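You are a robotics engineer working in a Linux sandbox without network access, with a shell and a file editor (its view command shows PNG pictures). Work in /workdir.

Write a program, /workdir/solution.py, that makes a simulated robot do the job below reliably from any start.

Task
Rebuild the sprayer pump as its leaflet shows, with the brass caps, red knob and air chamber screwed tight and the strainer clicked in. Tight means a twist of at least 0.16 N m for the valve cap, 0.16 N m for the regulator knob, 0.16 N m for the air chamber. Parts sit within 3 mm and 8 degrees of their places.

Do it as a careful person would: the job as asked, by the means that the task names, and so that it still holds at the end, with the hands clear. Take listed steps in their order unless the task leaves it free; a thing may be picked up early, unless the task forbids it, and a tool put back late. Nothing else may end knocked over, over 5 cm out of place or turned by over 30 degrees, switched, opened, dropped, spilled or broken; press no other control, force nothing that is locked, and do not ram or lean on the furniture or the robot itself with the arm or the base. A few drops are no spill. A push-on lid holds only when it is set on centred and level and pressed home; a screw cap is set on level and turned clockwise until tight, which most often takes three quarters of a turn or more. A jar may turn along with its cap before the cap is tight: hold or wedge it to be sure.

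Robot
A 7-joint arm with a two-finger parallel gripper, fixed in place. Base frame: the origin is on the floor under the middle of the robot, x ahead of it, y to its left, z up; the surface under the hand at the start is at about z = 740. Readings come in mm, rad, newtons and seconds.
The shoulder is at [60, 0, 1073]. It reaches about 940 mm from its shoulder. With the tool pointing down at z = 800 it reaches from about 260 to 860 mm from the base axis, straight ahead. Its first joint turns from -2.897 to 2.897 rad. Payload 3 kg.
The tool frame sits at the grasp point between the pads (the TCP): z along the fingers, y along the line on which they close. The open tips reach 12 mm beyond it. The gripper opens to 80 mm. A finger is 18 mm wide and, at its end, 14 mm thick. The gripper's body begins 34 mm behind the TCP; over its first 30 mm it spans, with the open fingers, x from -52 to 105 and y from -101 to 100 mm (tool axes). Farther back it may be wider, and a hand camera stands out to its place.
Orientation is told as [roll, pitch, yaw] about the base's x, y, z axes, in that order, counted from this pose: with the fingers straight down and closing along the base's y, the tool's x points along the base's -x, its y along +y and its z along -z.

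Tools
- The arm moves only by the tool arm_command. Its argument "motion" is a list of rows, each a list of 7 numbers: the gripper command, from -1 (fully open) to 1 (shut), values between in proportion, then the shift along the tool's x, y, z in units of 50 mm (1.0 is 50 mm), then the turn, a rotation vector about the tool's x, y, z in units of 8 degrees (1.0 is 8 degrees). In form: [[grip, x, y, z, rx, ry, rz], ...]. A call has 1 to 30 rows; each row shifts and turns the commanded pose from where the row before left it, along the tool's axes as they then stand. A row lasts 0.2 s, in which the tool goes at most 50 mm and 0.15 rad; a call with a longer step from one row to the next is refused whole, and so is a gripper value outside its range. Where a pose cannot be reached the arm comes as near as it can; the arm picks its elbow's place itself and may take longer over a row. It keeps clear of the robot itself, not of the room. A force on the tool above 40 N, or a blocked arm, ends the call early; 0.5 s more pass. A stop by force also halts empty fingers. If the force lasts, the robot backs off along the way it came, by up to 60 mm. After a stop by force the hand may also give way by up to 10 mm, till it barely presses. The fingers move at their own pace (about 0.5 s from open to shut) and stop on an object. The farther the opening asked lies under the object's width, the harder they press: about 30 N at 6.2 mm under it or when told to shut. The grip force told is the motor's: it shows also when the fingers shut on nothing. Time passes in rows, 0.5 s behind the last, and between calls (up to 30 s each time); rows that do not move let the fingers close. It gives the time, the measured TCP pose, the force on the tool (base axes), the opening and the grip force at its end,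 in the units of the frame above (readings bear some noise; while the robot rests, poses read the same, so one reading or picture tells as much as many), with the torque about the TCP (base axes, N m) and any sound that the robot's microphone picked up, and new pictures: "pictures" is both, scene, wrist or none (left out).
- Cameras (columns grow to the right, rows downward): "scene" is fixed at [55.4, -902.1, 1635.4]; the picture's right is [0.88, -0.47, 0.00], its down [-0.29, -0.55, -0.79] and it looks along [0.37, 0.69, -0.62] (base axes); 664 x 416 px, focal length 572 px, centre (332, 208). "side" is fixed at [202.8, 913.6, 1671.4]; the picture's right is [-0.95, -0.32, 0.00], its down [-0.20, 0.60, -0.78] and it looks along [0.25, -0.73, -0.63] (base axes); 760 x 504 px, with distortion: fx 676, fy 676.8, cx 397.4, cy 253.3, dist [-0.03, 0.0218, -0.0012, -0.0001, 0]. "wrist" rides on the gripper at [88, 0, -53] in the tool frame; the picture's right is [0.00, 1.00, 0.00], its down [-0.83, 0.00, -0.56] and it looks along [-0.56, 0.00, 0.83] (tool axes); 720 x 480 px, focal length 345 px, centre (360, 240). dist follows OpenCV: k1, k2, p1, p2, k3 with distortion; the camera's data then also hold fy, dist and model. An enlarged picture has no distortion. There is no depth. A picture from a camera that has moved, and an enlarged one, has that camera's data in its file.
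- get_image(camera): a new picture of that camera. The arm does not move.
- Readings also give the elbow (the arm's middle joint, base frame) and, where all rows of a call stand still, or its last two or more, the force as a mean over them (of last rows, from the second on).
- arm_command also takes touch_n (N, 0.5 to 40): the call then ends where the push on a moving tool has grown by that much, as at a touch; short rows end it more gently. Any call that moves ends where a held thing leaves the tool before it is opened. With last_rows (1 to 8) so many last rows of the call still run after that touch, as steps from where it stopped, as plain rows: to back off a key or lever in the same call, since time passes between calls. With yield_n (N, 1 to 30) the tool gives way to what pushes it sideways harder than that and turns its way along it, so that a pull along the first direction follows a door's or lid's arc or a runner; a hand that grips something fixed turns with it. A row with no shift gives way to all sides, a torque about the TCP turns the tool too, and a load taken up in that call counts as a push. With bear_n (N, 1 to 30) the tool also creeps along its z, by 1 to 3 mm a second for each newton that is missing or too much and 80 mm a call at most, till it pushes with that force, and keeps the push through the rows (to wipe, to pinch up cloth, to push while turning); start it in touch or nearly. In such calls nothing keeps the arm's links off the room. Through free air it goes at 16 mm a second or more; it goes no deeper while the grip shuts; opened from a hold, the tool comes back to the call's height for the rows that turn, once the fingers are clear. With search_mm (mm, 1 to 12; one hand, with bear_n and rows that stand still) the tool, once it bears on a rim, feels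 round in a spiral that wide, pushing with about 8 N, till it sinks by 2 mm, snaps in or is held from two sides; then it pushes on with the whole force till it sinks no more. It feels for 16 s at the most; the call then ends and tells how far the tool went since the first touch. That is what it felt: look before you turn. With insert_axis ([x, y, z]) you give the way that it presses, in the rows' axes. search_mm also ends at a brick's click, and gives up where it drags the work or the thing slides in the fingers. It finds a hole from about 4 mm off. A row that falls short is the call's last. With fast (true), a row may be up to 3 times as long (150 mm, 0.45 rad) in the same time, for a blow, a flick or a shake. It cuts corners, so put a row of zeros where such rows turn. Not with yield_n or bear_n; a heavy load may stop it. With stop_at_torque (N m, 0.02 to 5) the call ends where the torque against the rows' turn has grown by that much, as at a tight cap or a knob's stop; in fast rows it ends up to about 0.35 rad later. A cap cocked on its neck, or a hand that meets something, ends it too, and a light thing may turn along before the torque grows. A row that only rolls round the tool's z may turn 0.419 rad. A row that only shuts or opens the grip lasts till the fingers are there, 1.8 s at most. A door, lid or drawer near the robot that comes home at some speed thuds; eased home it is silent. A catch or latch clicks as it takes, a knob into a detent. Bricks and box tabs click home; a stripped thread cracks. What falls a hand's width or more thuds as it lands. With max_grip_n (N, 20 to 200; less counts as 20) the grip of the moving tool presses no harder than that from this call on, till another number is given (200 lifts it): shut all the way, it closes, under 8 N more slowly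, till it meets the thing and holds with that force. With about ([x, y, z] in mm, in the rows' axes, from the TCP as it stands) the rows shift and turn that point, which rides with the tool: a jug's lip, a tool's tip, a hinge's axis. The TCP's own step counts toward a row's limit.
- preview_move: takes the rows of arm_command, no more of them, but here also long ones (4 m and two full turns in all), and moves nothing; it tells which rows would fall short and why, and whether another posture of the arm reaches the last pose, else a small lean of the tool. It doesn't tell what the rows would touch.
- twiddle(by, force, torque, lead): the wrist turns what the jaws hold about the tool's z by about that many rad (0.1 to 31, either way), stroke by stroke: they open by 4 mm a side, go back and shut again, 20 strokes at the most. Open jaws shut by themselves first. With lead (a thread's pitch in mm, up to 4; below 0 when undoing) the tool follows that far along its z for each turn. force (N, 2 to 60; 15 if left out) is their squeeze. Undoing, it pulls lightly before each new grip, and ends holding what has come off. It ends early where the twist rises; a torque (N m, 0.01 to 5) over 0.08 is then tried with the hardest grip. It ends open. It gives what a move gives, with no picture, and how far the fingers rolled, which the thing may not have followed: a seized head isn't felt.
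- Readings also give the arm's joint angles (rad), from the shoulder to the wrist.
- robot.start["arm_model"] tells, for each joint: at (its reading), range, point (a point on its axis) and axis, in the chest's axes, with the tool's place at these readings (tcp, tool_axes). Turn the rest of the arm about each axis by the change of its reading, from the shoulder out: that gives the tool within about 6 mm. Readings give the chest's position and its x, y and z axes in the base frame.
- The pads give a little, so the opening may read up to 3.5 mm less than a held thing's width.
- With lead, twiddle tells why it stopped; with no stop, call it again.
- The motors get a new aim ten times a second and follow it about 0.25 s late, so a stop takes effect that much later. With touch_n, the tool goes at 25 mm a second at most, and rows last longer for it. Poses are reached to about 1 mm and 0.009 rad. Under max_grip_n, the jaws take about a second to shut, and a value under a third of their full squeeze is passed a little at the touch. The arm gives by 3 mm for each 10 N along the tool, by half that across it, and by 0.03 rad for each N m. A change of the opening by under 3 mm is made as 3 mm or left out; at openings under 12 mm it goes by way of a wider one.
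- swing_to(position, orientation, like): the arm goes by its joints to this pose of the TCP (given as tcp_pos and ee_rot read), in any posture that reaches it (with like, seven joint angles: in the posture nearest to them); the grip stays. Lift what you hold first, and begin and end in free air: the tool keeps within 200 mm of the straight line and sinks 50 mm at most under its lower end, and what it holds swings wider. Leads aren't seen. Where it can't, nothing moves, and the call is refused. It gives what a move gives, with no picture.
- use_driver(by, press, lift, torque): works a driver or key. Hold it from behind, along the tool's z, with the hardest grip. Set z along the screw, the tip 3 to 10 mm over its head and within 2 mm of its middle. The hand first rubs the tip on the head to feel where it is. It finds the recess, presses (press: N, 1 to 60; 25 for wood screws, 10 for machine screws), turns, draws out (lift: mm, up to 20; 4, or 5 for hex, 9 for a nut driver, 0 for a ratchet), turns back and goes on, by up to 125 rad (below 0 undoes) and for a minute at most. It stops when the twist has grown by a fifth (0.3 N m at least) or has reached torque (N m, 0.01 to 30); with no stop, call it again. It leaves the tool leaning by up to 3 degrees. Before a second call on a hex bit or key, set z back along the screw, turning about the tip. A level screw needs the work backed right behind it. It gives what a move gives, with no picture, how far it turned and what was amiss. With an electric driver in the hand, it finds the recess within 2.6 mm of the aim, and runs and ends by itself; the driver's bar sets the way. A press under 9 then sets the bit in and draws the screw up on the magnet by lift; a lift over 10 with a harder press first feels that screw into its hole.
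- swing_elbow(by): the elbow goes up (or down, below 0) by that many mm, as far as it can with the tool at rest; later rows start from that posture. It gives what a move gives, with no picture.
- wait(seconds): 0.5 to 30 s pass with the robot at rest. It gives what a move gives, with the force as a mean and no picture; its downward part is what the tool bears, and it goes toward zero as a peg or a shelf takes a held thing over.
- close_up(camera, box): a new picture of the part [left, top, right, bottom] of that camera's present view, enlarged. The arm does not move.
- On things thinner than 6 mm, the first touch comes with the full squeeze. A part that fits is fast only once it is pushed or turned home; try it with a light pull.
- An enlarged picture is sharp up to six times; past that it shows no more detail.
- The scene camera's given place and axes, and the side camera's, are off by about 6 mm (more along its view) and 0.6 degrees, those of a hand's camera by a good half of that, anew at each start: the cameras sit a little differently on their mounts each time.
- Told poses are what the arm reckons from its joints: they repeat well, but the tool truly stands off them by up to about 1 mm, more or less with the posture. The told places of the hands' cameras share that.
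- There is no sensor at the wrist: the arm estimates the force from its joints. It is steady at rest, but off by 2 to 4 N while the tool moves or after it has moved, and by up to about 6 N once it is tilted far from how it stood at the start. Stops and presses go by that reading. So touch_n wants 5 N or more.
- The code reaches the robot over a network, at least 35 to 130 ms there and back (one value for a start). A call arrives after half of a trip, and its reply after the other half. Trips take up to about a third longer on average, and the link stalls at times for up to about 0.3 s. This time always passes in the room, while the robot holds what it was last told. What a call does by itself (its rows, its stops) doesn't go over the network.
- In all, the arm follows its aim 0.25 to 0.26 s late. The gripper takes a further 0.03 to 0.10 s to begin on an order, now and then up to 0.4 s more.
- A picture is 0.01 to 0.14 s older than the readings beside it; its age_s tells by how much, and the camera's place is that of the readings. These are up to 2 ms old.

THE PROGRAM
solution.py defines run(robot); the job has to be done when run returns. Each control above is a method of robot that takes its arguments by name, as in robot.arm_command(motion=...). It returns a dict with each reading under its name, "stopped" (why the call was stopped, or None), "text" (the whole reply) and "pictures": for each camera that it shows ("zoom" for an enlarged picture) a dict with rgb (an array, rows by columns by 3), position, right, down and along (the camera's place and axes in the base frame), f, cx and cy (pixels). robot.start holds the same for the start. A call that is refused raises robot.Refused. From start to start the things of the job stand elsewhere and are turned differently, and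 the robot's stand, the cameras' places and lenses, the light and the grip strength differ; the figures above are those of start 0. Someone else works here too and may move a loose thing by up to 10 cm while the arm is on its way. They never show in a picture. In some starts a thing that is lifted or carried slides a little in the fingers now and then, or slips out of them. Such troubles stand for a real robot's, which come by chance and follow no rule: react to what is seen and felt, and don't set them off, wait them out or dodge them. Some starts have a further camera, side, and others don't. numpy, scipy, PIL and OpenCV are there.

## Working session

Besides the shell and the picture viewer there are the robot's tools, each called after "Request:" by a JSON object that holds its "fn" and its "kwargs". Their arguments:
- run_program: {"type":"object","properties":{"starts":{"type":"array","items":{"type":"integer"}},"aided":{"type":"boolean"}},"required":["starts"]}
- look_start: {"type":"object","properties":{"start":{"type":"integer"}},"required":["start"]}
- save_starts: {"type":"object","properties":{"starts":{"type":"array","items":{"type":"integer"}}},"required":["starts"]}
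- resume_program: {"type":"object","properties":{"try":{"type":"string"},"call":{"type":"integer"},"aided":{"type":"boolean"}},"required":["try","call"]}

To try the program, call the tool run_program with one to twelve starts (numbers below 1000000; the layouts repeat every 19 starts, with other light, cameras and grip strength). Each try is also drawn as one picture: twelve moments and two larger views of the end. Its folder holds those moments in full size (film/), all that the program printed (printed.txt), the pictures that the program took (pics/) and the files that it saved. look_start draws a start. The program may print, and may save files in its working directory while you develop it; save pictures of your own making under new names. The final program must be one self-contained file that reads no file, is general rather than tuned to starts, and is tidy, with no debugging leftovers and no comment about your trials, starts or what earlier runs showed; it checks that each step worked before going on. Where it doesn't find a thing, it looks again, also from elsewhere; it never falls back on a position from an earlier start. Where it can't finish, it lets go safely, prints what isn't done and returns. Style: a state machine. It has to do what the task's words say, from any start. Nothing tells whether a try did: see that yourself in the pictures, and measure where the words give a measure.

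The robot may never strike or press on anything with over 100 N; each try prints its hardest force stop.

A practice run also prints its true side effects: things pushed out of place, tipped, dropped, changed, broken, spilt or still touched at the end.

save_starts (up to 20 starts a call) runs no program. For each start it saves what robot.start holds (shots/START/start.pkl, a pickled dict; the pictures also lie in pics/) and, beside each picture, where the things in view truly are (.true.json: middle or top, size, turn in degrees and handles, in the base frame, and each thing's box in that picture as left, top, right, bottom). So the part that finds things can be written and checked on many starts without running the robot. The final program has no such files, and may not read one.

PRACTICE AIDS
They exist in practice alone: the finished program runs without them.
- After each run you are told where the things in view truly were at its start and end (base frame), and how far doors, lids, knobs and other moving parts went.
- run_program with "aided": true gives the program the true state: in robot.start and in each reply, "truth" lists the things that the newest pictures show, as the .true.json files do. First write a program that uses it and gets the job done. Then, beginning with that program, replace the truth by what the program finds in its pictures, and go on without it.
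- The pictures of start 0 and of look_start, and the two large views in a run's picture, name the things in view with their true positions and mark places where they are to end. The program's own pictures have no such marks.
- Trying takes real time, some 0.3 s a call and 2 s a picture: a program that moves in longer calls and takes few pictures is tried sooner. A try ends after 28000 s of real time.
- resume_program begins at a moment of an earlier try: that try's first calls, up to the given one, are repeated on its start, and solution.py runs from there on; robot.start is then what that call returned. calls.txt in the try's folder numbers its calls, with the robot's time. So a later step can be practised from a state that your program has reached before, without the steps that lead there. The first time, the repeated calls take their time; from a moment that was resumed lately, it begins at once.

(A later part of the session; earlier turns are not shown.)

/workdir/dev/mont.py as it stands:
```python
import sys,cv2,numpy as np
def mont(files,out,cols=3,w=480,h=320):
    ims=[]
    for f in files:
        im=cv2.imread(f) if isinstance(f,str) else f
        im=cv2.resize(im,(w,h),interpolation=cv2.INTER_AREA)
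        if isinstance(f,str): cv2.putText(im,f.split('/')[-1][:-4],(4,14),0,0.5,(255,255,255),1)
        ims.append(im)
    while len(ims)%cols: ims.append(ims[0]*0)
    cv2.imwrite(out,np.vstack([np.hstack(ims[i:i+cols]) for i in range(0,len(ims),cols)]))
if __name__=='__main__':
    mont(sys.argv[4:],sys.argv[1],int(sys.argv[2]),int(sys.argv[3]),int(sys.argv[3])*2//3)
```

```bash
cd /workdir; ls runs | tail -15; tail -n 30 runs/072_start138/printed.txt | cut -c1-250; sed -n 445,462p runs/072_start138/calls.txt | cut -c1-330; cat dev/resjob.py; cat dev/t60.py
```

```text
071_start126
071_start130
071_start135
072_start137
072_start138
072_start139
072_start140
072_start141
072_start142
072_start143
072_start144
072_start145
072_start146
072_start147
072_start148
examine: it found no way there; nothing moved
recover: it found no way there; nothing moved
recover: it found no way there; nothing moved
recover: it found no way there; nothing moved
recover: it found no way there; nothing moved
recover: it found no way there; nothing moved
recover: it found no way there; nothing moved
recover: it found no way there; nothing moved
recover: it found no way there; nothing moved
choose: no valve ball is in sight
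the valve ball is not at its port
choose: no valve ball is in sight
the valve ball is not at its port
the valve ball is not where it was
not done: the valve ball at the valve 1 port
not done: the valve ball at the valve 2 port
not done: the valve ball at the valve 3 port
not done: the valve ball at the regulator port
not done: the valve cage at the valve 1 port
not done: the valve cage at the valve 2 port
not done: the valve cage at the valve 3 port
not done: the valve cap at the valve 1 port
not done: the valve cap at the valve 2 port
not done: the valve cap at the valve 3 port
not done: the regulator plunger at the regulator port
not done: the regulator spring at the regulator port
not done: the regulator knob at the regulator port
not done: the strainer at the inlet port
not done: the sealing ring at the chamber port
not done: the air chamber at the chamber port
445 733.1 s get_image
446 736.9 s arm_command
447 736.9 s get_image
448 740.6 s arm_command
449 740.6 s get_image
450 748.4 s arm_command
451 751.3 s arm_command
452 751.4 s get_image
453 751.7 s close_up
454 752.9 s arm_command
455 754.0 s arm_command
# resume helper: a Job as it stood in run 061 start 122
def resumed(robot,step,run='061_start122'):
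    rec=pickle.load(open(f'/workdir/runs/{run}/rec.pkl','rb'))
    st=pickle.load(open('/workdir/shots/0/start.pkl','rb'))
    spy=Spy(robot); spy.start={**st,**robot.start,**robot.wait(seconds=0.5),'pictures':robot.get_image(camera='wrist')['pictures']}
    job=_JOB[0]=Job(spy); job.mount,job.cast=rec['rec'][-1]['mount'],rec['rec'][-1]['cast']
    job.bench=Bench(Pump(*rec['pump']),Leaflet(*rec['leaflet'])); job.planner=Planner(job.kinematics,job.bench)
    job.calibrated=job.surveyed=True; i=STEPS.index(step)
    job.bench.fitted=[job.fitted_part(s) for s in STEPS[:i]]; job.todo=list(STEPS[i:])
    return job
def truth_of(job,kind,fresh=True):
    if fresh: job.robot.get_image(camera='wrist')
    p=job.fitted_part((kind,'regulator')); t=_near(job,kind,p.centre)
    return t and f"{t['tilt']}({t['centre'][0]-p.centre[0]:.1f},{t['centre'][1]-p.centre[1]:.1f})"
import sys; sys.path.insert(0,'dev')
from rp import *
r=Clean('072_start138'); b=r.bench; print(b.pump.origin,b.pump.heading,r.mount.round(3),r.cast.round(3),b.leaflet)
balls=np.array([(763,67,748),(606,179,748),(779,-102,748),(735,-360,748.)]); ims=[]
for f in r.table+[f for f in r.files if 'wrist' in f and 239<int(f.split('/')[-1][:3])<256]:
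    v=r.view(f); S=b.sight(v,80.0); P=find_parts(S,b); o=[]
    for c in balls:
        if not v.shows(v.project(c),16): continue
        p=Part(BALL,c,UP); q=[q for q in P if apart(q.centre,c)<12]
        o.append(f"{c[:2]} s{v.scale(c):.1f} sh{S.shown_share(p):.1f} co{S.colour_share(p):.2f} "+(f"{q[0].kind.name} {q[0].match:.2f}" if q else '-'))
        x,y=v.project(c).astype(int); cut=lambda a:cv2.resize(a[y-15:y+15,x-15:x+15],(120,120),interpolation=cv2.INTER_NEAREST)
        ims.append(np.vstack([cut(bgr(v)),cut(cv2.cvtColor(((S.like['steel']+1)*127).astype(np.uint8),cv2.COLOR_GRAY2BGR))]))
    print(f[-13:],' | '.join(o))
cv2.imwrite('dev/m.png',np.hstack(ims[:14]))
```

```bash
cd /workdir && python dev/endpics.py 072; cat dev/endpics.py; cat runs/072_start147/printed.txt | cut -c1-220; cat runs/072_start141/printed.txt | cut -c1-220
```

```text
import sys,glob,cv2,numpy as np
ims=[]
for d in sorted(glob.glob(f'runs/{sys.argv[1]}_start*')):
    im=cv2.imread(d+'/film.png')[600:1000,660:1260].copy()
    im=cv2.resize(im,(480,320),interpolation=cv2.INTER_AREA)
    cv2.putText(im,d.split('start')[1],(5,25),0,0.9,(255,255,255),2); ims.append(im)
while len(ims)%4: ims.append(np.zeros_like(ims[0]))
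cv2.imwrite('dev/m.png',np.vstack([np.hstack(ims[i:i+4]) for i in range(0,len(ims),4)]))
the valve seat is not home
the valve seat is not home
the valve seat is not home
the valve seat is not home
the fingers hold no valve seat
screw: stopped in row 3: the force on the tool passed its limit at 42 N (the readings are from after the stop); the commanded pose is now the measured one
recover: stopped in row 3: the force on the tool passed its limit at 47 N (the readings are from after the stop); the commanded pose is now the measured one
recover: stopped in row 3: the force on the tool passed its limit at 48 N (the readings are from after the stop); the commanded pose is now the measured one
the regulator knob is not home
the regulator knob is not where it was
choose: no regulator knob is in sight
the regulator knob is not home
insert: the part has slipped out of the fingers
the sealing ring is not home
the fingers hold no sealing ring
the fingers hold no sealing ring
the fingers hold no sealing ring
choose: no sealing ring is in sight
the sealing ring is not home
the fingers hold no sealing ring
the fingers hold no sealing ring
the fingers hold no sealing ring
choose: no sealing ring is in sight
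the sealing ring is not home
the fingers hold no sealing ring
the fingers hold no sealing ring
the fingers hold no sealing ring
not done: the sealing ring at the chamber port
not done: the air chamber at the chamber port
```

View /workdir/dev/m.png

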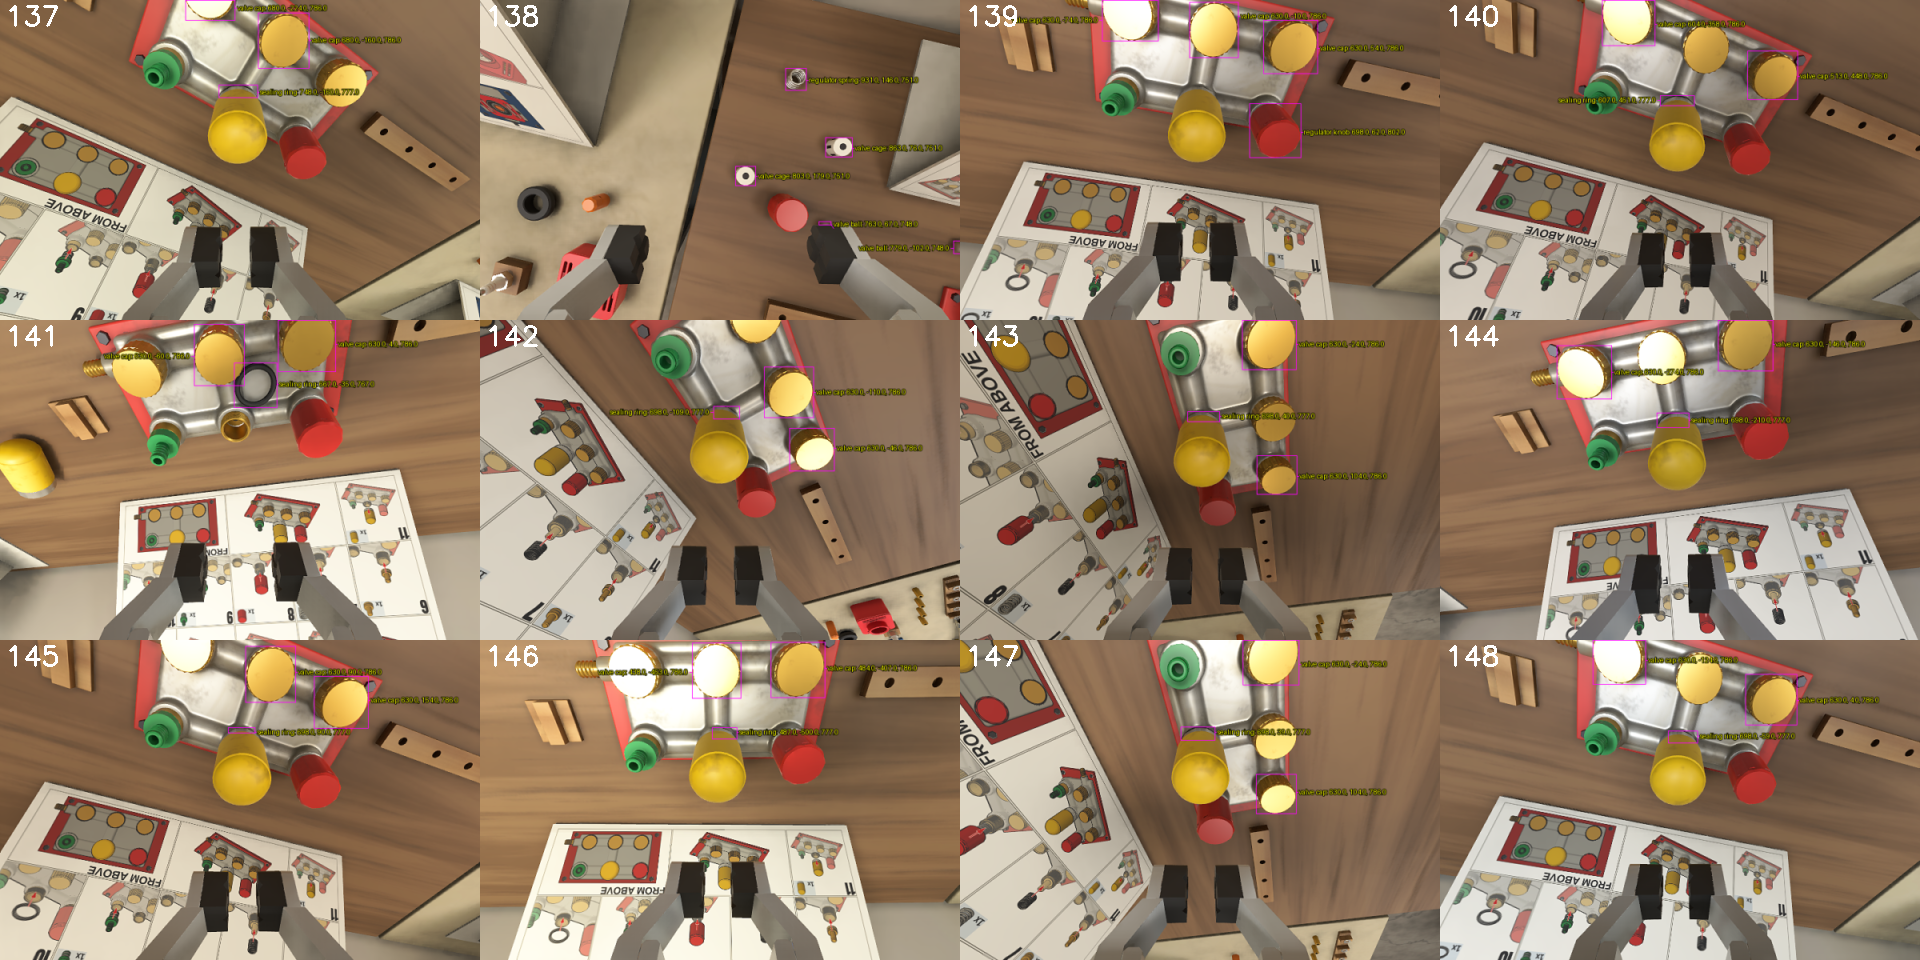

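```bash
cd /workdir && ls runs/072_start147 runs/072_start141; grep -n twiddle runs/072_start147/calls.txt | awk '{printf "%s ", $1}' | cut -c1-900; echo; wc -l runs/072_start147/calls.txt runs/072_start141/calls.txt; ls runs/072_start141/pics | grep png | tail -60 | tr '\n' ' '; cat dev/sheet.py; sed -n 1,80p dev/rp.py
```

```text
runs/072_start141:
cal.pkl
calls.txt
film
film.png
pics
printed.txt
solution.py

runs/072_start147:
cal.pkl
calls.txt
film
film.png
pics
printed.txt
solution.py
598:598 601:601 604:604 607:607 610:610 613:613 616:616 619:619 622:622 625:625 658:658 661:661 664:664 667:667 670:670 673:673 676:676 679:679 682:682 685:685 719:719 722:722 725:725 728:728 731:731 734:734 737:737 740:740 743:743 746:746 852:852 958:958 997:997 1000:1000 1003:1003 1006:1006 1009:1009 1012:1012 1015:1015 1018:1018 1021:1021 1024:1024 1027:1027 1030:1030 1199:1199 1202:1202 1205:1205 1208:1208 1211:1211 1214:1214 1217:1217 1220:1220 1223:1223 1226:1226 

 1238 runs/072_start147/calls.txt
 1096 runs/072_start141/calls.txt
 2334 total
653_wrist.png 654_zoom.png 657_zoom.png 685_zoom.png 689_wrist.png 690_zoom.png 694_zoom.png 703_wrist.png 712_wrist.png 713_zoom.png 716_zoom.png 787_wrist.png 788_zoom.png 791_zoom.png 798_wrist.png 806_wrist.png 807_zoom.png 810_zoom.png 847_wrist.png 848_zoom.png 852_zoom.png 871_zoom.png 873_zoom.png 875_zoom.png 878_wrist.png 881_wrist.png 884_wrist.png 887_wrist.png 890_wrist.png 904_wrist.png 906_wrist.png 909_wrist.png 912_wrist.png 925_wrist.png 927_wrist.png 930_wrist.png 933_wrist.png 945_wrist.png 947_wrist.png 949_wrist.png 952_wrist.png 954_wrist.png 957_wrist.png 960_wrist.png 962_wrist.png 964_wrist.png 966_wrist.png 968_wrist.png 970_wrist.png 972_wrist.png 974_wrist.png 977_wrist.png 979_wrist.png 981_wrist.png 987_zoom.png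 989_zoom.png 991_zoom.png 994_wrist.png 996_wrist.png 999_wrist.png import sys,glob,cv2,numpy as np
d,a,b=sys.argv[1],int(sys.argv[2]),int(sys.argv[3]); W=int(sys.argv[4]) if len(sys.argv)>4 else 180
F=sorted(glob.glob(f'runs/{d}/pics/*.png'),key=lambda f:int(f.split('/')[-1].split('_')[0]))[a:b]
ims=[]
for f in F:
    im=cv2.imread(f); s=min(W/im.shape[1],W*0.8/im.shape[0]); im=cv2.resize(im,None,fx=s,fy=s,interpolation=cv2.INTER_AREA)
    c=np.zeros((int(W*0.8)+1,W+1,3),np.uint8); c[:im.shape[0],:im.shape[1]]=im
    cv2.putText(c,f.split('/')[-1][:5],(2,12),0,0.45,(0,255,255),1); ims.append(c)
n=1620//W
while len(ims)%n: ims.append(np.zeros_like(ims[0]))
cv2.imwrite('dev/m.png',np.vstack([np.hstack(ims[i:i+n]) for i in range(0,len(ims),n)]))
"""helpers: pictures of a run"""
import sys,pickle,json,glob,cv2,numpy as np; sys.path.insert(0,'/workdir/dev')
from lib import *
from mont import mont
def UN(p): return {**p,'rgb':cv2.imdecode(p['rgb'],1)}
class Run:
    def __init__(s,name):
        s.d=f'/workdir/runs/{name}'; s.D=pickle.load(open(s.d+'/rec.pkl','rb')); r=s.D['rec'][0]
        s.mount,s.cast=r['mount'],r['cast']; s.bench=Bench(Pump(*s.D['pump']),Leaflet(*s.D['leaflet']))
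        s.files=sorted(glob.glob(s.d+'/pics/*.png'),key=lambda f:int(f.split('/')[-1].split('_')[0]))
    def view(s,f):
        j=json.load(open(f[:-4]+'.json')); j={k:np.array(v) if isinstance(v,list) else v for k,v in j.items()}
        j['rgb']=cv2.imread(f)[...,::-1]; return View(j,s.mount,s.cast)
def draw(im,v,p,c=(0,255,0)):
    for pts,_,_ in p.outline(v):
        for x in v.project(pts): cv2.circle(im,tuple(int(a) for a in x),1,c,-1)
    return im
def bgr(v): return np.ascontiguousarray(v.rgb[...,::-1]).astype(np.uint8)
class Clean(Run):
    """a run without rec.pkl: calibration is redone from its pictures"""
    def __init__(s,name):
        import os
        s.d=f'/workdir/runs/{name}'; s.files=sorted(glob.glob(s.d+'/pics/*.png'),key=lambda f:int(f.split('/')[-1].split('_')[0]))
        own=[f for f in s.files if '/000_' not in f]; s.table=own[8:14]
        if not os.path.exists(s.d+'/cal.pkl'):
            s.mount,s.cast=np.zeros(6),np.zeros(2); V=[s.view(s.d+f'/pics/000_{c}.png') for c in ('wrist','scene')]
            _,pump=max(map(spot_pump,V),key=lambda f:f[0]); s.cast=colour_cast([s.view(f) for f in own[1:8:2]],pump)
            pump,s.mount,agree=calibrate([s.view(f) for f in own[0:8:2]],pump)
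            lf=Leaflet.find([Sight(s.view(f),80.0) for f in s.table[:3]],pump)
            pickle.dump((s.mount,s.cast,(pump.origin,pump.heading),(lf.foot,lf.turn)),open(s.d+'/cal.pkl','wb'))
        s.mount,s.cast,p,l=pickle.load(open(s.d+'/cal.pkl','rb')); s.bench=Bench(Pump(*p),Leaflet(*l))
```

```bash
cd /workdir && cat src/55_stray.py; sed -n 1,370p src/60_plan.py
```

```text
# ------------------------------------------------------------- parts that have fallen on the pump

GRAIN = 1.5             # the spacing of the points that stand for such a part


def fresh_pixels(kind, before, sight):
    """Where a sight shows a kind's colours and differs from an earlier view from the same place."""
    view, near = sight.view, np.ones((3, 3), np.uint8)
    source = before.project(view.on_plane(view.grid(), TABLE_Z + 20.0)).astype(np.float32)
    old, new = (np.log(cv2.GaussianBlur(rgb, (0, 0), 0.7) + 24.0)
                for rgb in (cv2.remap(before.rgb, source, None, cv2.INTER_LINEAR), view.rgb))
    old += np.median(new - old, axis=(0, 1))
    change = np.maximum(new - cv2.dilate(old, near), cv2.erode(old, near) - new).max(axis=2)
    like = np.max([sight.like["gleam" if colour == "brass" else colour] for colour, _ in kind.pieces], axis=0)
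    least, gaps = (0.25, 3) if kind is RING else (0.15, 11)
    fresh = ((change > least) & (like > -0.3) & ~sight.hidden).astype(np.uint8)
    return cv2.morphologyEx(fresh, cv2.MORPH_CLOSE, cv2.getStructuringElement(cv2.MORPH_ELLIPSE, (gaps, gaps)))


class Stray:
    """A part that has come to lie on or by a fixture, however it leans. It shows as a change since earlier views."""

    def __init__(self, kind, befores, views, bench):
        self.kind, self.solid = kind, replace(bench, loose=[]).terrain(0.0)
        self.sights = [Sight(view, 80.0) for view in views]
        for sight, part in product(self.sights, bench.others(kind) + bench.fitted * (kind is not RING)):
            sight.hidden |= sight.covered(part.points(), 2.0)
        self.masks = [fresh_pixels(kind, before, sight) for before, sight in zip(befores, self.sights)]

    def votes(self, points, blur=0.3):
        """For each point, the number of views in which it looks new, less those in which it does not."""
        total = np.zeros(len(points))
        for sight, mask in zip(self.sights, self.masks):
            pixels = sight.view.project(points)
            seen = sight.decides(pixels, "steel") & ~self.solid.hides(points, sight.view.eye)
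            new = sample(cv2.GaussianBlur(mask.astype(float), (0, 0), blur), pixels) * sight.view.shows(pixels)
            total += new - (1.0 - new) * seen
        return total

    def cloud(self):
        """Points that roughly fill it, or None: the thickest cluster of those that look new from all sides."""
        kind, size = self.kind, np.hypot(self.kind.height, 2.0 * self.kind.radius)
        points = np.vstack([sight.view.on_plane(np.argwhere(mask)[:, ::-1], TABLE_Z + GRAIN * layer)
                            for sight, mask in zip(self.sights, self.masks) for layer in range(1, 48)])
        points = points[Terrain(self.solid.pump, FIXTURES, 35.0, floor=-100.0).depths(points) > -70.0]
        points = np.unique(np.round(points / GRAIN), axis=0) * GRAIN
        points = points[(self.solid.depths(points) < 2.0) & (self.solid.depths(points) > -0.9 * size)]
        votes, fewest = self.votes(points), 0.3 * np.pi * kind.radius ** 2 * kind.height / GRAIN ** 3
        for least in (2.5, 1.5):
            cloud = points[votes > least]
            if len(cloud) > fewest:
                tree, radius = cKDTree(cloud[:, :2]), 0.6 * size
                spots = np.vstack([cloud + step for step in circle(8) * kind.radius])[:, :2]
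                spots = np.unique(np.round(spots / 3.0), axis=0) * 3.0
                spot = spots[tree.query_ball_point(spots, radius, return_length=True).argmax()]
                cloud = cloud[tree.query_ball_point(spot, radius)]
                if len(cloud) > fewest:
                    return cloud - UP * 3.0     # seen only from above, it stands a little too high
        return None

    def ring(self, near):
        """The ring near a point whose wall gets the most votes; places and leans are tried in ever finer steps."""
        chance, best = np.random.default_rng(0), np.tile([*near, 0.0, 0.0, 0.0], (30, 1))
        for spread in (8.0, 5.0, 3.0, 2.0, 1.0, 0.5):
            tries = np.repeat(best, 80, axis=0) + chance.normal(0.0, spread, (2400, 6)) * (1, 1, 1, 0.07, 0.07, 0)
            turns = Rotation.from_rotvec(-tries[:, 3:]).as_matrix()
            walls = (tries[:, None, :3] + (RING.radius - 2.0) * circle(24) @ turns).reshape(-1, 3)
            votes = self.votes(walls, 0.7 + 0.5 * spread) - 2.0 * (self.solid.depths(walls) > 0.0)
            best = tries[np.argsort(-votes.reshape(len(tries), -1).sum(axis=1))[:30]]
        axis = Rotation.from_rotvec(best[0, 3:]).apply(UP)
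        return Part(RING, best[0, :3], np.copysign(1.0, axis[2]) * axis)


@dataclass
class Hold:
    """A way to take such a part."""
    point: np.ndarray       # between the pads
    yaw: float
    width: float            # what the fingers have to get round
    least: float            # how far they may come to shut
    merit: float


def holds_across(kind, cloud):
    holds, middle = [], cloud.mean(axis=0)
    for yaw in yaws_round(middle):
        across = tool_axes(yaw)[:, 1]
        low, high = np.percentile((cloud - middle) @ across, (2.0, 98.0))
        width = max(high - low, 2.0 * kind.radius - 1.0)
        holds.append(Hold(middle + across * (low + high) / 2, yaw, width, 0.4 * width, -0.1 * width))
    return holds


def holds_on_ring(ring):
    """Its wall where that runs about level, best on the high side; as a last resort its level diameter."""
    holds = []
    for spot, turn, width in product(ring.rings([(RING.height / 2, RING_WALL)], 36), (0.0, np.pi), (7.0, 12.0)):
        x, y, z = unit(np.cross(ring.axis, spot - ring.centre))
        if abs(z) < 0.55 and spot[2] > ring.centre[2] - 7.0:
            merit = 0.2 * (spot[2] - ring.centre[2] + width)
            holds.append(Hold(spot, yaw_at(spot, np.arctan2(y, x) + turn), width, 4.0, merit))
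    downhill, width = np.arctan2(ring.axis[1], ring.axis[0]), 2.0 * RING.radius
    return holds + [Hold(ring.centre, yaw_at(ring.centre, downhill + turn + skew), width, 0.2 * width, -12.0)
                    for turn in (0.0, np.pi) for skew in (0.0, -0.2, 0.2)]

# ------------------------------------------------------------------------------------ planning

# How each kind is held to be fitted: the height of the fingertips over its foot, and its width there.
FIT_HOLD = {SEAT: (4.5, 22.0), BALL: (4.0, 16.0), CAGE: (15.5, 22.0), CAP: (6.0, 36.8), PLUNGER: (14.0, 11.8),
            SPRING: (8.0, 20.6), KNOB: (16.0, 37.0), STRAINER: (33.5, 13.0), RING: (6.0, 7.0), CHAMBER: (38.0, 43.8)}
RING_WALL = 16.3        # the ring is pinched by its wall, this far from its middle
# The stretch of each kind, along its axis, by which it is moved about the table.
WAIST = {SEAT: (0.5, 8.5), BALL: (5.5, 10.5), CAGE: (1.0, 21.0), CAP: (1.0, 21.0), PLUNGER: (0.5, 10.0),
         SPRING: (1.0, 21.0), KNOB: (2.0, 38.0), STRAINER: (22.0, 31.0), RING: (0.0, 4.0), CHAMBER: (2.0, 58.0)}
# How far each kind may lean when it is let go and still come to stand, or to lie.
STANDS_FROM = {SEAT: 0.8, CAGE: 0.45, CAP: 0.6, PLUNGER: 0.6, SPRING: 0.45, KNOB: 0.35, STRAINER: 0.08, CHAMBER: 0.08}
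LIES_FROM = {CAGE: 0.45, CAP: 0.3, KNOB: 0.45}
MARGINS = (7.0, 4.5, 2.5, 1.0)
PITCHES = np.arange(-5, 12) * 0.1
PAD_SPOTS = np.array([(0.0, 0.0, 1.0), (0.0, 0.0, 7.0), (-5.0, 0.0, 8.5), (3.0, 0.0, 9.5), (6.0, 0.0, 9.5)])
HAND_BODY = np.vstack([lattice((-32.0, -102.0, -100.0), (32.0, 102.0, -34.0), 13.0),
                       lattice((-25.0, -32.0, -40.0), (25.0, 25.0, 4.0), 12.0) @ CAMERA_AXES.T + CAMERA_AT,
                       lattice((32.0, -15.0, -110.0), (80.0, 15.0, -68.0), 15.0),
                       lattice((-52.0, -40.0, -110.0), (-32.0, 40.0, -44.0), 13.0)])


@lru_cache(maxsize=64)
def hand_points(opening):
    """Points all over the hand, in the tool's frame."""
    finger = np.vstack([lattice((-9.0, 0.0, -5.0), (9.0, 14.0, TIP), 4.7)] + [
        lattice((-10.0, 0.0, z), (10.0, 14.0 + (-5.0 - z) * 0.68, z), 6.0) for z in (-11.0, -18.0, -26.0)])
    finger = finger + (0.0, opening / 2, 0.0)
    return np.vstack([finger, finger * (1.0, -1.0, 1.0), HAND_BODY])


def placed(points, pose):
    return pose[:3] + points @ tool_axes(*pose[3:]).T


def lowest_tip(pitch):
    """How far the fingertips reach below the TCP."""
    return TIP * np.cos(pitch) + 9.0 * abs(np.sin(pitch))


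def in_hand(part, pos, axes):
    """A part's place in the tool's frame."""
    return replace(part, centre=(part.centre - pos) @ axes, axis=part.axis @ axes)


def in_room(held, pos, axes):
    return replace(held, centre=pos + axes @ held.centre, axis=axes @ held.axis)


def yaws_round(point, step=np.radians(10.0)):
    """All yaws, the most comfortable at a point first."""
    turns = np.arange(-np.pi, np.pi, step) + YAW_MIDDLE
    return bearing(point) + turns[np.argsort(abs(turns))]


def yaw_at(point, yaw):
    """The same yaw, counted so that the last joint gets to it at a point."""
    middle = bearing(point) + YAW_MIDDLE
    return middle + wrap(yaw - middle)


class Purpose(Enum):
    FIT = auto()        # the part goes straight to the pump
    STAND = auto()      # it is stood up on the table
    LAY = auto()        # it is upside down, and is laid on its side to be stood up next
    SHIFT = auto()      # it is put where it is easier to get at


@lru_cache(maxsize=None)
def hand_depth(pitch):
    """How far the hand's body reaches below the TCP."""
    return -np.min(HAND_BODY @ tool_axes(0.0, pitch)[2])


def resting_height(held, pitch):
    """The height of the TCP over the table at which a held part, or else the fingertips, all but touch it."""
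    return max(0.3 - in_room(held, np.zeros(3), tool_axes(0.0, pitch)).bottom, 1.5 + lowest_tip(pitch))


def turned_pitches(held, purpose, room):
    """The pitches from which a held part would come to stand, or to lie, each with its lean; the surest first.

    They leave so much room under the hand's body.
    """
    exact, leeway, drop = np.arctan2(held.axis[0], -held.axis[2]), STANDS_FROM[held.kind], 0.0
    if purpose is Purpose.LAY:
        exact, leeway, drop = exact - np.copysign(np.pi / 2, exact), LIES_FROM[held.kind], 6.0
    for lean in np.arange(0.0, leeway + 0.01, 0.04):
        pitch = exact - np.sign(exact) * lean
        if -0.7 < pitch < 1.25 and hand_depth(round(pitch, 2)) + room < resting_height(held, pitch) + drop:
            yield pitch, lean


@dataclass
class Grasp:
    purpose: Purpose
    pose: np.ndarray
    span: float         # the part's width between the pads
    merit: float
    opening: float      # between the fingers as they go down round the part


class Planner:
    """Finds grasps, places and ways on which the arm touches nothing."""

    def __init__(self, kinematics, bench):
        self.kinematics, self.bench = kinematics, bench
        self.thorough = False       # whether to search finely, and to make do with hardly any room

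    def terrains(self, blocks):
        return {margin: Terrain(self.bench.pump, blocks, margin) for margin in MARGINS + (0.1,) * self.thorough}

    def reaches(self, pose, terrain):
        """The joint angles for a pose, if there are any that keep the wrist and forearm clear."""
        joints = self.kinematics.solve(pose)
        return joints if joints is not None and terrain.shortfall(self.kinematics.links(joints)) <= 0 else None

    def best(self, grasps, terrains, accept=lambda grasp: True):
        """The best of some grasps, by merit and by the room round the open fingers."""
        rated = []
        for grasp in grasps:
            if self.kinematics.out_of_range(grasp.pose):
                continue
            fitting = []
            for margin, terrain in reversed(terrains.items()):
                opening = min(round(grasp.opening + 2.0 * np.clip(margin + 1.5, 2.0, 6.0)), 80)
                if terrain.shortfall(placed(hand_points(opening), grasp.pose)) > 0:
                    break
                fitting = [replace(grasp, merit=grasp.merit + 3.0 * np.log(margin), opening=opening)]
            rated += fitting
        for grasp in sorted(rated, key=lambda g: -g.merit)[:250]:
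            if (self.reaches(grasp.pose, terrains[MARGINS[1]]) is not None and self.kinematics.rises_from(grasp.pose)
                    and accept(grasp)):
                return grasp
        return None

    def grasp(self, part, near_yaw=None, shift_only=False, without=()):
        """The best way to pick a part up, or None."""
        terrains = self.terrains(self.bench.blocks([part, *without]))

        def comfort(yaw):
            return -0.4 * abs(yaw - bearing(part.centre)) + (near_yaw is not None and abs(yaw - near_yaw) < 0.12)

        grasp = None
        if part.kind is RING or (part.upright and not shift_only):
            purpose = Purpose.SHIFT if shift_only else Purpose.FIT
            grasp = self.best(self.from_above(part, purpose, comfort), terrains,
                              lambda g: self.kinematics.reaches_past(g.pose, 10.0))
        elif not shift_only:
            grasp = self.best(self.turning(part, comfort), terrains)
        return grasp or self.best(self.slanted(part, Purpose.SHIFT, comfort) + self.endwise(part, comfort), terrains)

    def blockers(self, part):
        """The loose parts that must go before a part can be picked up, the nearest first."""
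        others = [other for other in self.bench.loose if other is not part]
        others.sort(key=lambda other: apart(other.centre, part.centre))
        for other in others[:5]:
            if self.grasp(part, without=[other]) is not None:
                return [other]
        grasp = self.grasp(part, without=others)
        if grasp is None:
            return []
        points = np.vstack([placed(hand_points(grasp.opening), grasp.pose),
                            self.kinematics.links(self.kinematics.solve(grasp.pose))])
        return [other for other in others
                if Terrain(self.bench.pump, self.bench.blocks_of(other), MARGINS[1]).shortfall(points) > 0]

    def from_above(self, part, purpose, comfort):
        """Grasps with the fingers straight down, as a part is held to be fitted."""
        tips, span = FIT_HOLD[part.kind]
        pos = part.at(max(tips, self.bench.pump.origin[2] + 1.3 - part.bottom) + TIP)
        return [Grasp(purpose, make_pose(pos + tool_axes(yaw)[:, 1] * aside, yaw), span, comfort(yaw), span)
                for yaw in yaws_round(pos) for aside in ((RING_WALL, -RING_WALL) if part.kind is RING else (0.0,))]

    def slanted(self, part, purpose, comfort):
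        """Grasps at any slant that take a part by its waist. To shift a lying one, they may be a little askew."""
        (low, high), span = WAIST[part.kind], 2.0 * part.kind.radius
        waist = np.array([part.at(height) for height in np.linspace(low, high, 29)])
        spots = waist[[14, 22] if high - low < 30.0 else [3, 11, 17, 22, 27]]
        if part.lying:
            skews = (0.0, -0.2, 0.2, -0.4, 0.4) if purpose is Purpose.SHIFT else (0.0,)
            along = np.arctan2(part.axis[1], part.axis[0])
            yaws = [(yaw_at(part.centre, along + turn + skew), abs(skew)) for turn in (0.0, np.pi) for skew in skews]
        else:
            yaws = [(yaw, 0.0) for yaw in yaws_round(part.centre, np.radians(3.0 if self.thorough else 10.0))]
        floor, points, grasps = part.bottom, part.points(), []
        for (yaw, skew), pitch in product(yaws, PITCHES):
            axes, room = tool_axes(yaw, pitch), span / np.cos(skew) + 18.0 * np.tan(skew)
            if self.kinematics.out_of_range(make_pose(part.centre - 15.0 * axes[:, 2], yaw, pitch)):
                continue
            merit = comfort(yaw) - 5.0 * skew - max(2.0 * pitch, -6.0 * pitch) * (purpose is Purpose.SHIFT)
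            for spot, on_pad in product(spots, PAD_SPOTS * (np.copysign(1.0, pitch), 1.0, 1.0)):
                pos = spot - axes @ on_pad
                pos[2] = max(pos[2], floor + 2.0 + lowest_tip(pitch))
                x, _, z = ((waist - pos) @ axes).T
                covered = np.mean((abs(x) < 8.5) & (z > -5.0) & (z < TIP - 1.0)) * (high - low)
                if covered >= 3.5 and np.min((points - pos) @ axes[:, 2]) > -30.0:
                    hold = 0.3 * min(covered, 12.0) - 0.06 * on_pad[2] - 0.05 * apart(spot, part.centre)
                    grasps.append(Grasp(purpose, make_pose(pos, yaw, pitch), span, merit + hold, room))
        return grasps

    def endwise(self, part, comfort):
        """Grasps that take a lying part by its ends. The pads sit off its axis, to bear on a hollow foot's wall."""
        yaws = [yaw_at(part.centre, np.arctan2(part.axis[1], part.axis[0]) + turn) for turn in (-np.pi / 2, np.pi / 2)]
        return [Grasp(Purpose.SHIFT, make_pose(part.centre - tool_axes(yaw, pitch) @ (-4.0, 0.0, 8.0), yaw, pitch),
                      part.kind.height, comfort(yaw) - 4.0 - 2.0 * abs(pitch), part.kind.height)
                for yaw, pitch in product(yaws, PITCHES) if part.lying]

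    def at_port(self, part, side=np.zeros(3)):
        """The best grasp on a part that stands or leans on its port; with a finger on a certain side, if given."""
        def comfort(yaw):
            return 30.0 * abs(tool_axes(yaw)[:, 1] @ side) - 0.4 * abs(yaw - bearing(part.centre))

        grasps = self.from_above(part, Purpose.SHIFT, comfort)
        grasps += [replace(grasp, merit=grasp.merit + 8.0, opening=grasp.opening + 14.0) for grasp in grasps]
        return self.best(grasps, self.terrains(self.bench.blocks()))

    def fishing(self, cloud, holds, tried):
        """The best grasp by one of some holds on a cloud of points: a deep one, at a yaw not yet tried."""
        terrains, grasps = self.terrains(self.bench.blocks()), []
        for hold, pitch in product(holds, PITCHES[:-2]):
            axes, repeats = tool_axes(hold.yaw, pitch), sum(abs(np.sin(hold.yaw - old)) < 0.35 for old in tried)
            comfort = hold.merit - 0.4 * abs(hold.yaw - bearing(hold.point)) - 3.0 * abs(pitch) - 4.0 * repeats
            for aside, depth in product((0.0, -3.0, 3.0, -7.0, 7.0), (-1.5, 0.5, 4.0, 8.0, 13.0)):
                pose = make_pose(hold.point + axes @ (aside, 0.0, depth - TIP), hold.yaw, pitch)
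                x, y, z = ((cloud - pose[:3]) @ axes).T
                under_fingers = np.mean((abs(x) < 9.5) & (abs(abs(y) - hold.width / 2 - 9.0) < 7.0) & (z < TIP + 2.0))
                merit = comfort + 5.0 * np.log(depth + 2.5) - 0.4 * abs(aside) - 300.0 * under_fingers
                grasps.append(Grasp(Purpose.SHIFT, pose, hold.least, merit, hold.width))

        def can_shut(grasp):
            points = np.vstack([hand_points(round(width)) for width in (grasp.span, (grasp.span + grasp.opening) / 2)])
            return terrains[min(terrains)].shortfall(placed(points, grasp.pose)) <= 0

        return self.best(grasps, terrains, can_shut)

    def dragging(self, part, goal):
        """The best way to set the shut fingertips on the top of a part, to draw it towards a goal."""
        top = part.at(part.kind.height + 2.0) + UP * TIP
        way, yaw = unit(at_height(goal - top, 0.0)), yaw_at(top, self.bench.pump.heading)
        return self.best([Grasp(Purpose.SHIFT, make_pose(top + way * ahead, yaw), 0.0, -ahead, 0.0)
                          for ahead in np.arange(2.0, 13.0, 2.0)], self.terrains(self.bench.blocks()))

    def shoving(self, side):
        """The best way to set the shut fingertips over the pump's cross pipe, to push along the deck to one side."""
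        pump = self.bench.pump
        pos = pump.place((0.0, -12.0 * side, PIPE_TOP + 1.5 + TIP))
        return self.best([Grasp(Purpose.SHIFT, make_pose(pos, yaw_at(pos, pump.heading + turn)), 0.0, -abs(turn), 0.0)
                          for turn in (0.0, -0.3, 0.3, np.pi)], self.terrains(self.bench.blocks()))

    def turning(self, part, comfort):
        """Grasps from which a lying part can be stood up, or one that is upside down be laid on its side."""
        grasps = []
        for grasp in self.slanted(part, Purpose.LAY if part.inverted else Purpose.STAND, comfort):
            held = in_hand(part, grasp.pose[:3], tool_axes(*grasp.pose[3:]))
            for _, lean in islice(turned_pitches(held, grasp.purpose, 3.5), 1):
                grasps.append(replace(grasp, merit=grasp.merit - 3.0 * lean))
        return grasps

    def put_down(self, held, grasp, now):
        """The pose in which to let a held part go, at another spot that is clear and within easy reach."""
        pump, purpose = self.bench.pump, grasp.purpose
        room, clear = self.bench.terrain(32.0), self.bench.terrain(5.0)
        spots = [pump.place((x, y, 0.0)) for x in np.arange(-310.0, 0.0, 25.0) for y in np.arange(-380.0, 381.0, 25.0)]
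        spots = [spot for spot in spots if 430.0 < np.hypot(*spot[:2]) < 690.0 and apart(spot, now) > 40.0
                 and room.shortfall(spot + UP * 33.0 + np.vstack([circle(12) * held.kind.radius, np.zeros(3)])) <= 0]
        spots.sort(key=lambda spot: apart(spot, now) + 0.7 * apart(spot, pump.origin))
        pitches = [(grasp.pose[4], 0.0)] if purpose is Purpose.SHIFT else turned_pitches(held, purpose, 2.0)
        points, dead_ends = hand_points(round(2.0 * held.kind.radius + 14.0)), 0
        for (pitch, _), spot in product(pitches, spots[:60]):
            height = resting_height(held, pitch)
            if purpose is Purpose.LAY:
                height = max(height, hand_depth(round(pitch, 2)) + 2.0)
            easiest = bearing(spot) + now[3] - bearing(now)
            for yaw in sorted(yaws_round(spot, np.radians(20.0)), key=lambda y: abs(y - easiest)):
                pose = make_pose(at_height(spot - tool_axes(yaw, pitch) @ held.centre, spot[2] + height), yaw, pitch)
                if (self.kinematics.out_of_range(pose) or clear.shortfall(placed(points, pose)) > 0
                        or self.reaches(pose, clear) is None):
                    continue
                part = self.come_to_rest(in_room(held, pose[:3], tool_axes(yaw, pitch)), purpose)
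                if dead_ends < 40 and not self.leads_on(part):
                    dead_ends += 1
                elif all(self.route(now, raised(pose, by), 2.0 * held.kind.radius, held) for by in (90.0, 0.0)):
                    return pose
        raise Trouble("there is no room to put the part down")

    def leads_on(self, part):
        """Whether a part that is put down can be taken for its next handling."""
        if part.upright:
            return True
        return self.best(self.turning(part, lambda yaw: 0.0), self.terrains(self.bench.blocks())) is not None

    def come_to_rest(self, part, purpose):
        stands = purpose is Purpose.STAND or part.kind is RING
        axis = UP if stands else part.laid() if purpose is Purpose.LAY else part.axis
        return replace(Part.resting(part.kind, part.centre, axis, self.bench.pump.origin[2]), trust=1.0)

    def stance(self, held, foot, opening, near_yaw):
        """The best upright pose that brings a held part's foot to a place on the pump, with room to let it go."""
        blocks = [block for block in self.bench.blocks() if apart(block.middle, self.bench.pump.local(foot)) > 5.0]
        stances = [Grasp(Purpose.FIT, make_pose(foot - tool_axes(yaw) @ held.at(0.0), yaw), opening,
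                         -0.4 * abs(yaw - near_yaw) - 0.3 * abs(yaw - bearing(foot)), opening - 5.0)
                   for yaw in yaws_round(foot)]
        stance = self.best(stances, self.terrains(blocks))
        if stance is None:
            raise Trouble("there is no room for the hand at the port")
        return stance.pose

    def look_pose(self, spot, yaw, opening, height, off):
        """A pose from which the hand camera looks down on a spot, from as near as it can to a level offset."""
        back = -level(bearing(spot))
        stances = [(yaw, 0.3), (yaw, 0.6), (bearing(spot), 0.3), (bearing(spot) + np.pi, 0.6), (bearing(spot), 0.0)]
        for aside, rise, (yaw, pitch) in product((0.0, 45.0, 90.0, 140.0), (0.0, 50.0, 100.0), stances):
            eye = spot + off + back * aside + UP * (height + rise)
            pose = camera_pose(eye, yaw, pitch)
            x, y, z = (spot - eye) @ tool_axes(yaw, pitch) @ CAMERA_AXES
            if abs(x) < 0.6 * z and -0.42 * z < y < 0.05 * z and self.can_look_from(pose, opening):
                return pose
        raise Trouble("there is no place to look from")

    def can_look_from(self, pose, opening):
        """Whether the arm can hold a pose with ease, and clear of everything."""
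        if self.kinematics.out_of_range(pose + (*level(bearing(pose)) * 12.0, 0.0, 0.0)):
            return False
        terrain = self.bench.airway()
        return (terrain.shortfall(placed(hand_points(round(opening)), pose)) <= 0
                and self.reaches(pose, terrain) is not None)

    def route(self, start, goal, opening, held=None):
        """Poses that lead from start up, across and down to goal, as low as is safe; or None."""
        terrain = self.bench.airway()
        points = hand_points(round(opening))
        points = points if held is None else np.vstack([points, held.points()])

        def eased(pose):
            radius = np.hypot(*pose[:2])
            return pose + (*level(bearing(pose)) * (np.clip(radius, 450.0, 600.0) - radius), 0.0, 0.0)

        def upright(pose):
            return make_pose(eased(pose)[:3], pose[3])

        best = None
        for via in ([], [eased(start)], [eased(goal)], [eased(start), eased(goal)],
                    [upright(start), upright(goal)], [eased(start), upright(start), upright(goal), eased(goal)]):
            poses = self.skim([start, *via, goal], points, terrain)
            if poses is not None:
                rise = max(pose[2] for pose in poses) - max(start[2], goal[2], poses[0][2], poses[-1][2])
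                if best is None or rise < best[0]:
                    best = (rise, poses)
                if rise < 70.0:
                    break
        return None if best is None else best[1]

    def skim(self, waypoints, points, terrain):
        """Poses along waypoints, each raised till it clears the terrain; None if one is out of reach."""
        poses = [waypoints[0]]
        for a, b in zip(waypoints, waypoints[1:]):
            count = int(np.ceil(max(apart(a, b) / 14.0, np.hypot(*(b - a)[3:]) / 0.066, 1.0)))
            poses += [a + (b - a) * (i + 1) / count for i in range(count)]
        poses = np.array(poses)
        joints, needs = self.kinematics.solve(poses[0]), []
        for pose, turn in zip(poses, np.gradient(poses[:, 3] - bearing(poses.T))):
            pose = raised(pose, max(terrain.shortfall(placed(points, pose)), 0.0))
            joints = self.kinematics.solve(pose, joints)
            if joints is None or (joints[5] < 0.25 and abs(pose[4]) > 0.05 and abs(turn) > 0.015):
                return None             # a slanted tool that turns on a straight wrist would flip it
            needs.append(pose[2] + max(terrain.shortfall(self.kinematics.links(joints)), 0.0))
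        steps = abs(np.subtract.outer(np.arange(len(poses)), np.arange(len(poses))))
        poses[:, 2] = np.max(np.array(needs) - 9.0 * np.maximum(steps - 2, 0), axis=1)
        return [*poses[:-1:2], poses[-1]]
```

```bash
cd /workdir && python - <<'E'
import cv2,numpy as np,glob
d='runs/072_start141/pics/'
ims=[]
for n in ['852_zoom','871_zoom','873_zoom','881_wrist','884_wrist','887_wrist','890_wrist','904_wrist','909_wrist','925_wrist','930_wrist','996_wrist']:
    im=cv2.imread(d+n+'.png')
    if 'wrist' in n: im=im[40:360,120:600]
    im=cv2.resize(im,(480,320)); cv2.putText(im,n,(5,20),0,0.6,(0,255,255),2); ims.append(im)
cv2.imwrite('dev/m.png',np.vstack([np.hstack(ims[i:i+4]) for i in range(0,12,4)]))
E
sed -n 850,910p runs/072_start141/calls.txt | awk '{printf "%s:%s:%s ", $1,$2,substr($4,1,5)}'; echo; sed -n 1,60p src/45_station.py; cat dev/ringdrop.py
```

```text
850:1581.8:arm_c 851:1583.6:arm_c 852:1590.1:arm_c 853:1591.5:arm_c 854:1592.5:arm_c 855:1593.4:arm_c 856:1594.2:arm_c 857:1595.7:arm_c 858:1596.5:swing 859:1597.5:arm_c 860:1599.7:arm_c 861:1599.7:get_i 862:1603.6:arm_c 863:1603.6:get_i 864:1604.4:arm_c 865:1608.2:arm_c 866:1608.3:get_i 867:1611.7:arm_c 868:1613.1:arm_c 869:1613.1:get_i 870:1631.0:arm_c 871:1632.8:arm_c 872:1639.4:arm_c 873:1640.7:arm_c 874:1641.7:arm_c 875:1642.7:arm_c 876:1643.4:arm_c 877:1645.0:arm_c 878:1645.7:swing 879:1646.5:arm_c 880:1650.5:arm_c 881:1650.6:get_i 882:1654.2:arm_c 883:1654.2:get_i 884:1658.0:arm_c 885:1658.1:get_i 886:1659.2:arm_c 887:1662.2:arm_c 888:1662.3:get_i 889:1666.1:arm_c 890:1666.2:get_i 891:1669.8:arm_c 892:1669.8:get_i 893:1673.4:arm_c 894:1675.0:arm_c 895:1675.1:get_i 896:1678.1:arm_c 897:1678.1:get_i 898:1681.3:arm_c 899:1681.4:get_i 900:1684.4:arm_c 901:1684.5:get_i 902:1687.7:arm_c 903:1687.7:get_i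 904:1690.8:arm_c 905:1690.8:get_i 906:1694.2:arm_c 907:1694.3:get_i 908:1697.4:arm_c 909:1697.4:get_i 910:1698.6:arm_c 

# --------------------------------------------------------------------------------- the station

@dataclass
class Block:
    """An upright prism with rounded corners that stands on the table; in the pump's frame."""
    middle: tuple
    half: tuple             # half length and width, without the rounding
    rounding: float
    top: float
    colours: tuple = ()     # the colours of parts that cannot be told from it
    turn: float = 0.0

    def points(self, margin=0.0):
        ring = circle(24) @ turn_z(np.pi / 24)
        ring = np.sign(ring) * (*self.half, 0.0) + ring * (self.rounding + margin)
        ring = ring @ turn_z(self.turn).T + (*self.middle, 0.0)
        return np.vstack([ring, ring + UP * self.top])

    def holds(self, spot, margin=0.0):
        return np.all(abs((spot[:2] - self.middle) @ turn_z(self.turn)[:2, :2]) < np.add(self.half, margin))


GREYS = ("steel", "white", "dark", "black", "mesh", "gleam", "hollow")
METALS = GREYS + ("brass", "yellow")
COLOURS = METALS + ("blue", "green", "red")
RED_PLATE = Block((0.0, 0.0), PLATE[:2], 0.0, PLATE[2], ("red",))
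RING_BAR = Block((16.0, -175.0), (22.0, 8.5), 0.0, 15.0)
RACK = Block((-15.0, 237.0), (13.0, 88.0), 0.0, 12.0)
FIXTURES = [RED_PLATE, RING_BAR, RACK,
            Block((16.0, -175.0), (22.0, 22.0), 0.0, 4.0),              # the foot of the ring's stand
            Block((0.0, 0.0), (45.0, 85.0), 4.0, 21.0, METALS),         # the pump's body
            Block((-34.0, -103.0), (1.0, 15.0), 8.0, 26.0, METALS)]     # its outlet
FIXTURES += [Block((x, 0.0), half, radius, top, METALS * (top == 28.0))     # its round pipes
             for x, half in ((-34.0, (0.0, 64.0)), (34.0, (0.0, 72.0)), (0.0, (34.0, 0.0)))
             for radius, top in ((8.5, 24.5), (6.8, 28.0), (4.0, PIPE_TOP))]
FIXTURES += [Block((x, y), (0.0, 0.0), 6.0, 10.0, GREYS) for x in (-52.0, 52.0) for y in (-101.0, 101.0)]
FIXTURES += [Block((x, y), (0.0, 0.0), radius, top, METALS) for x, y, rim in PORTS.values()
             for radius, top in ((20.0, 36.0), (NECK_RADIUS + 0.5, rim))]
TABLE_AREA = ((-418.0, -560.0), (370.0, 438.0))
# What stands at the neighbouring places of the bench, and the wall behind it.
OTHER_JOBS = [Block((10.0, -660.0), (105.0, 205.0), 0.0, 35.0, COLOURS),
              Block((270.0, -700.0), (120.0, 215.0), 0.0, 270.0, COLOURS),
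              Block((0.0, 700.0), (400.0, 220.0), 0.0, 50.0), Block((0.0, 850.0), (400.0, 220.0), 0.0, 150.0),
              Block((270.0, 780.0), (120.0, 215.0), 0.0, 270.0), Block((875.0, 0.0), (500.0, 2000.0), 0.0, 2000.0)]


@dataclass
class Leaflet:
    """The leaning leaflet and its prop; in the pump's frame."""
    foot: tuple = (152.0, 0.0, 0.0)     # the middle of its lower edge
    turn: float = 0.0
    SLOPE, LENGTH, HALF_WIDTH, DEPTH = 1.035, 305.0, 215.0, 200.0
    RISE = np.array([np.cos(SLOPE), 0.0, np.sin(SLOPE)])

    def place(self, points):
        return np.asarray(points) @ turn_z(self.turn).T + self.foot

    def points(self):
        return self.place([corner + (0.0, side * self.HALF_WIDTH, 0.0) for side in (1, -1)

# ---- test: fit knob and strainer only, then drop the ring again and again on the way to its port
def setup(job):
    rng=np.random.default_rng(job.seed); insert=job.insert; n=[0]
    job.todo[:]=[(KNOB,'regulator'),(STRAINER,'inlet'),(RING,'chamber')]
    SPOTS=[(rng.uniform(15,30),rng.uniform(-34,-24)),(rng.uniform(-10,5),rng.uniform(-120,-108)),(rng.uniform(55,66),rng.uniform(-42,-25)),(rng.uniform(30,50),rng.uniform(-118,-104)),(rng.uniform(24,44),rng.uniform(-22,-12)),(rng.uniform(-3,8),rng.uniform(-40,-28)),(rng.uniform(-3,3),rng.uniform(-90,-70))]
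    def f():
        key=job.todo[0]; arm=job.arm
        if key[0] is RING and n[0]<len(SPOTS):
            pump=job.bench.pump
            if n[0]==0: job.bench.fitted+=[job.fitted_part((CAP,p)) for p in VALVES]
            spot=pump.place((*SPOTS[n[0]],0)); n[0]+=1; yaw=yaw_at(spot,pump.heading-1.57)
            pose=make_pose(at_height(spot-tool_axes(yaw)@job.held.centre,844),yaw)
            job.travel(pose); arm.rise(-max(0,-job.bench.terrain(2.0).shortfall(placed(np.vstack([hand_points(18),job.held.points()]),pose)))); job.setbacks=0; job.tried=[]; arm.open(16); arm.rise(60)
            L(f'INJECT #{job.robot.n}',key[0].name,R(pump.local(spot),0))
            raise Trouble('the part has slipped out of the fingers')
        return insert()
    job.insert=f
PATIENCE=7
```

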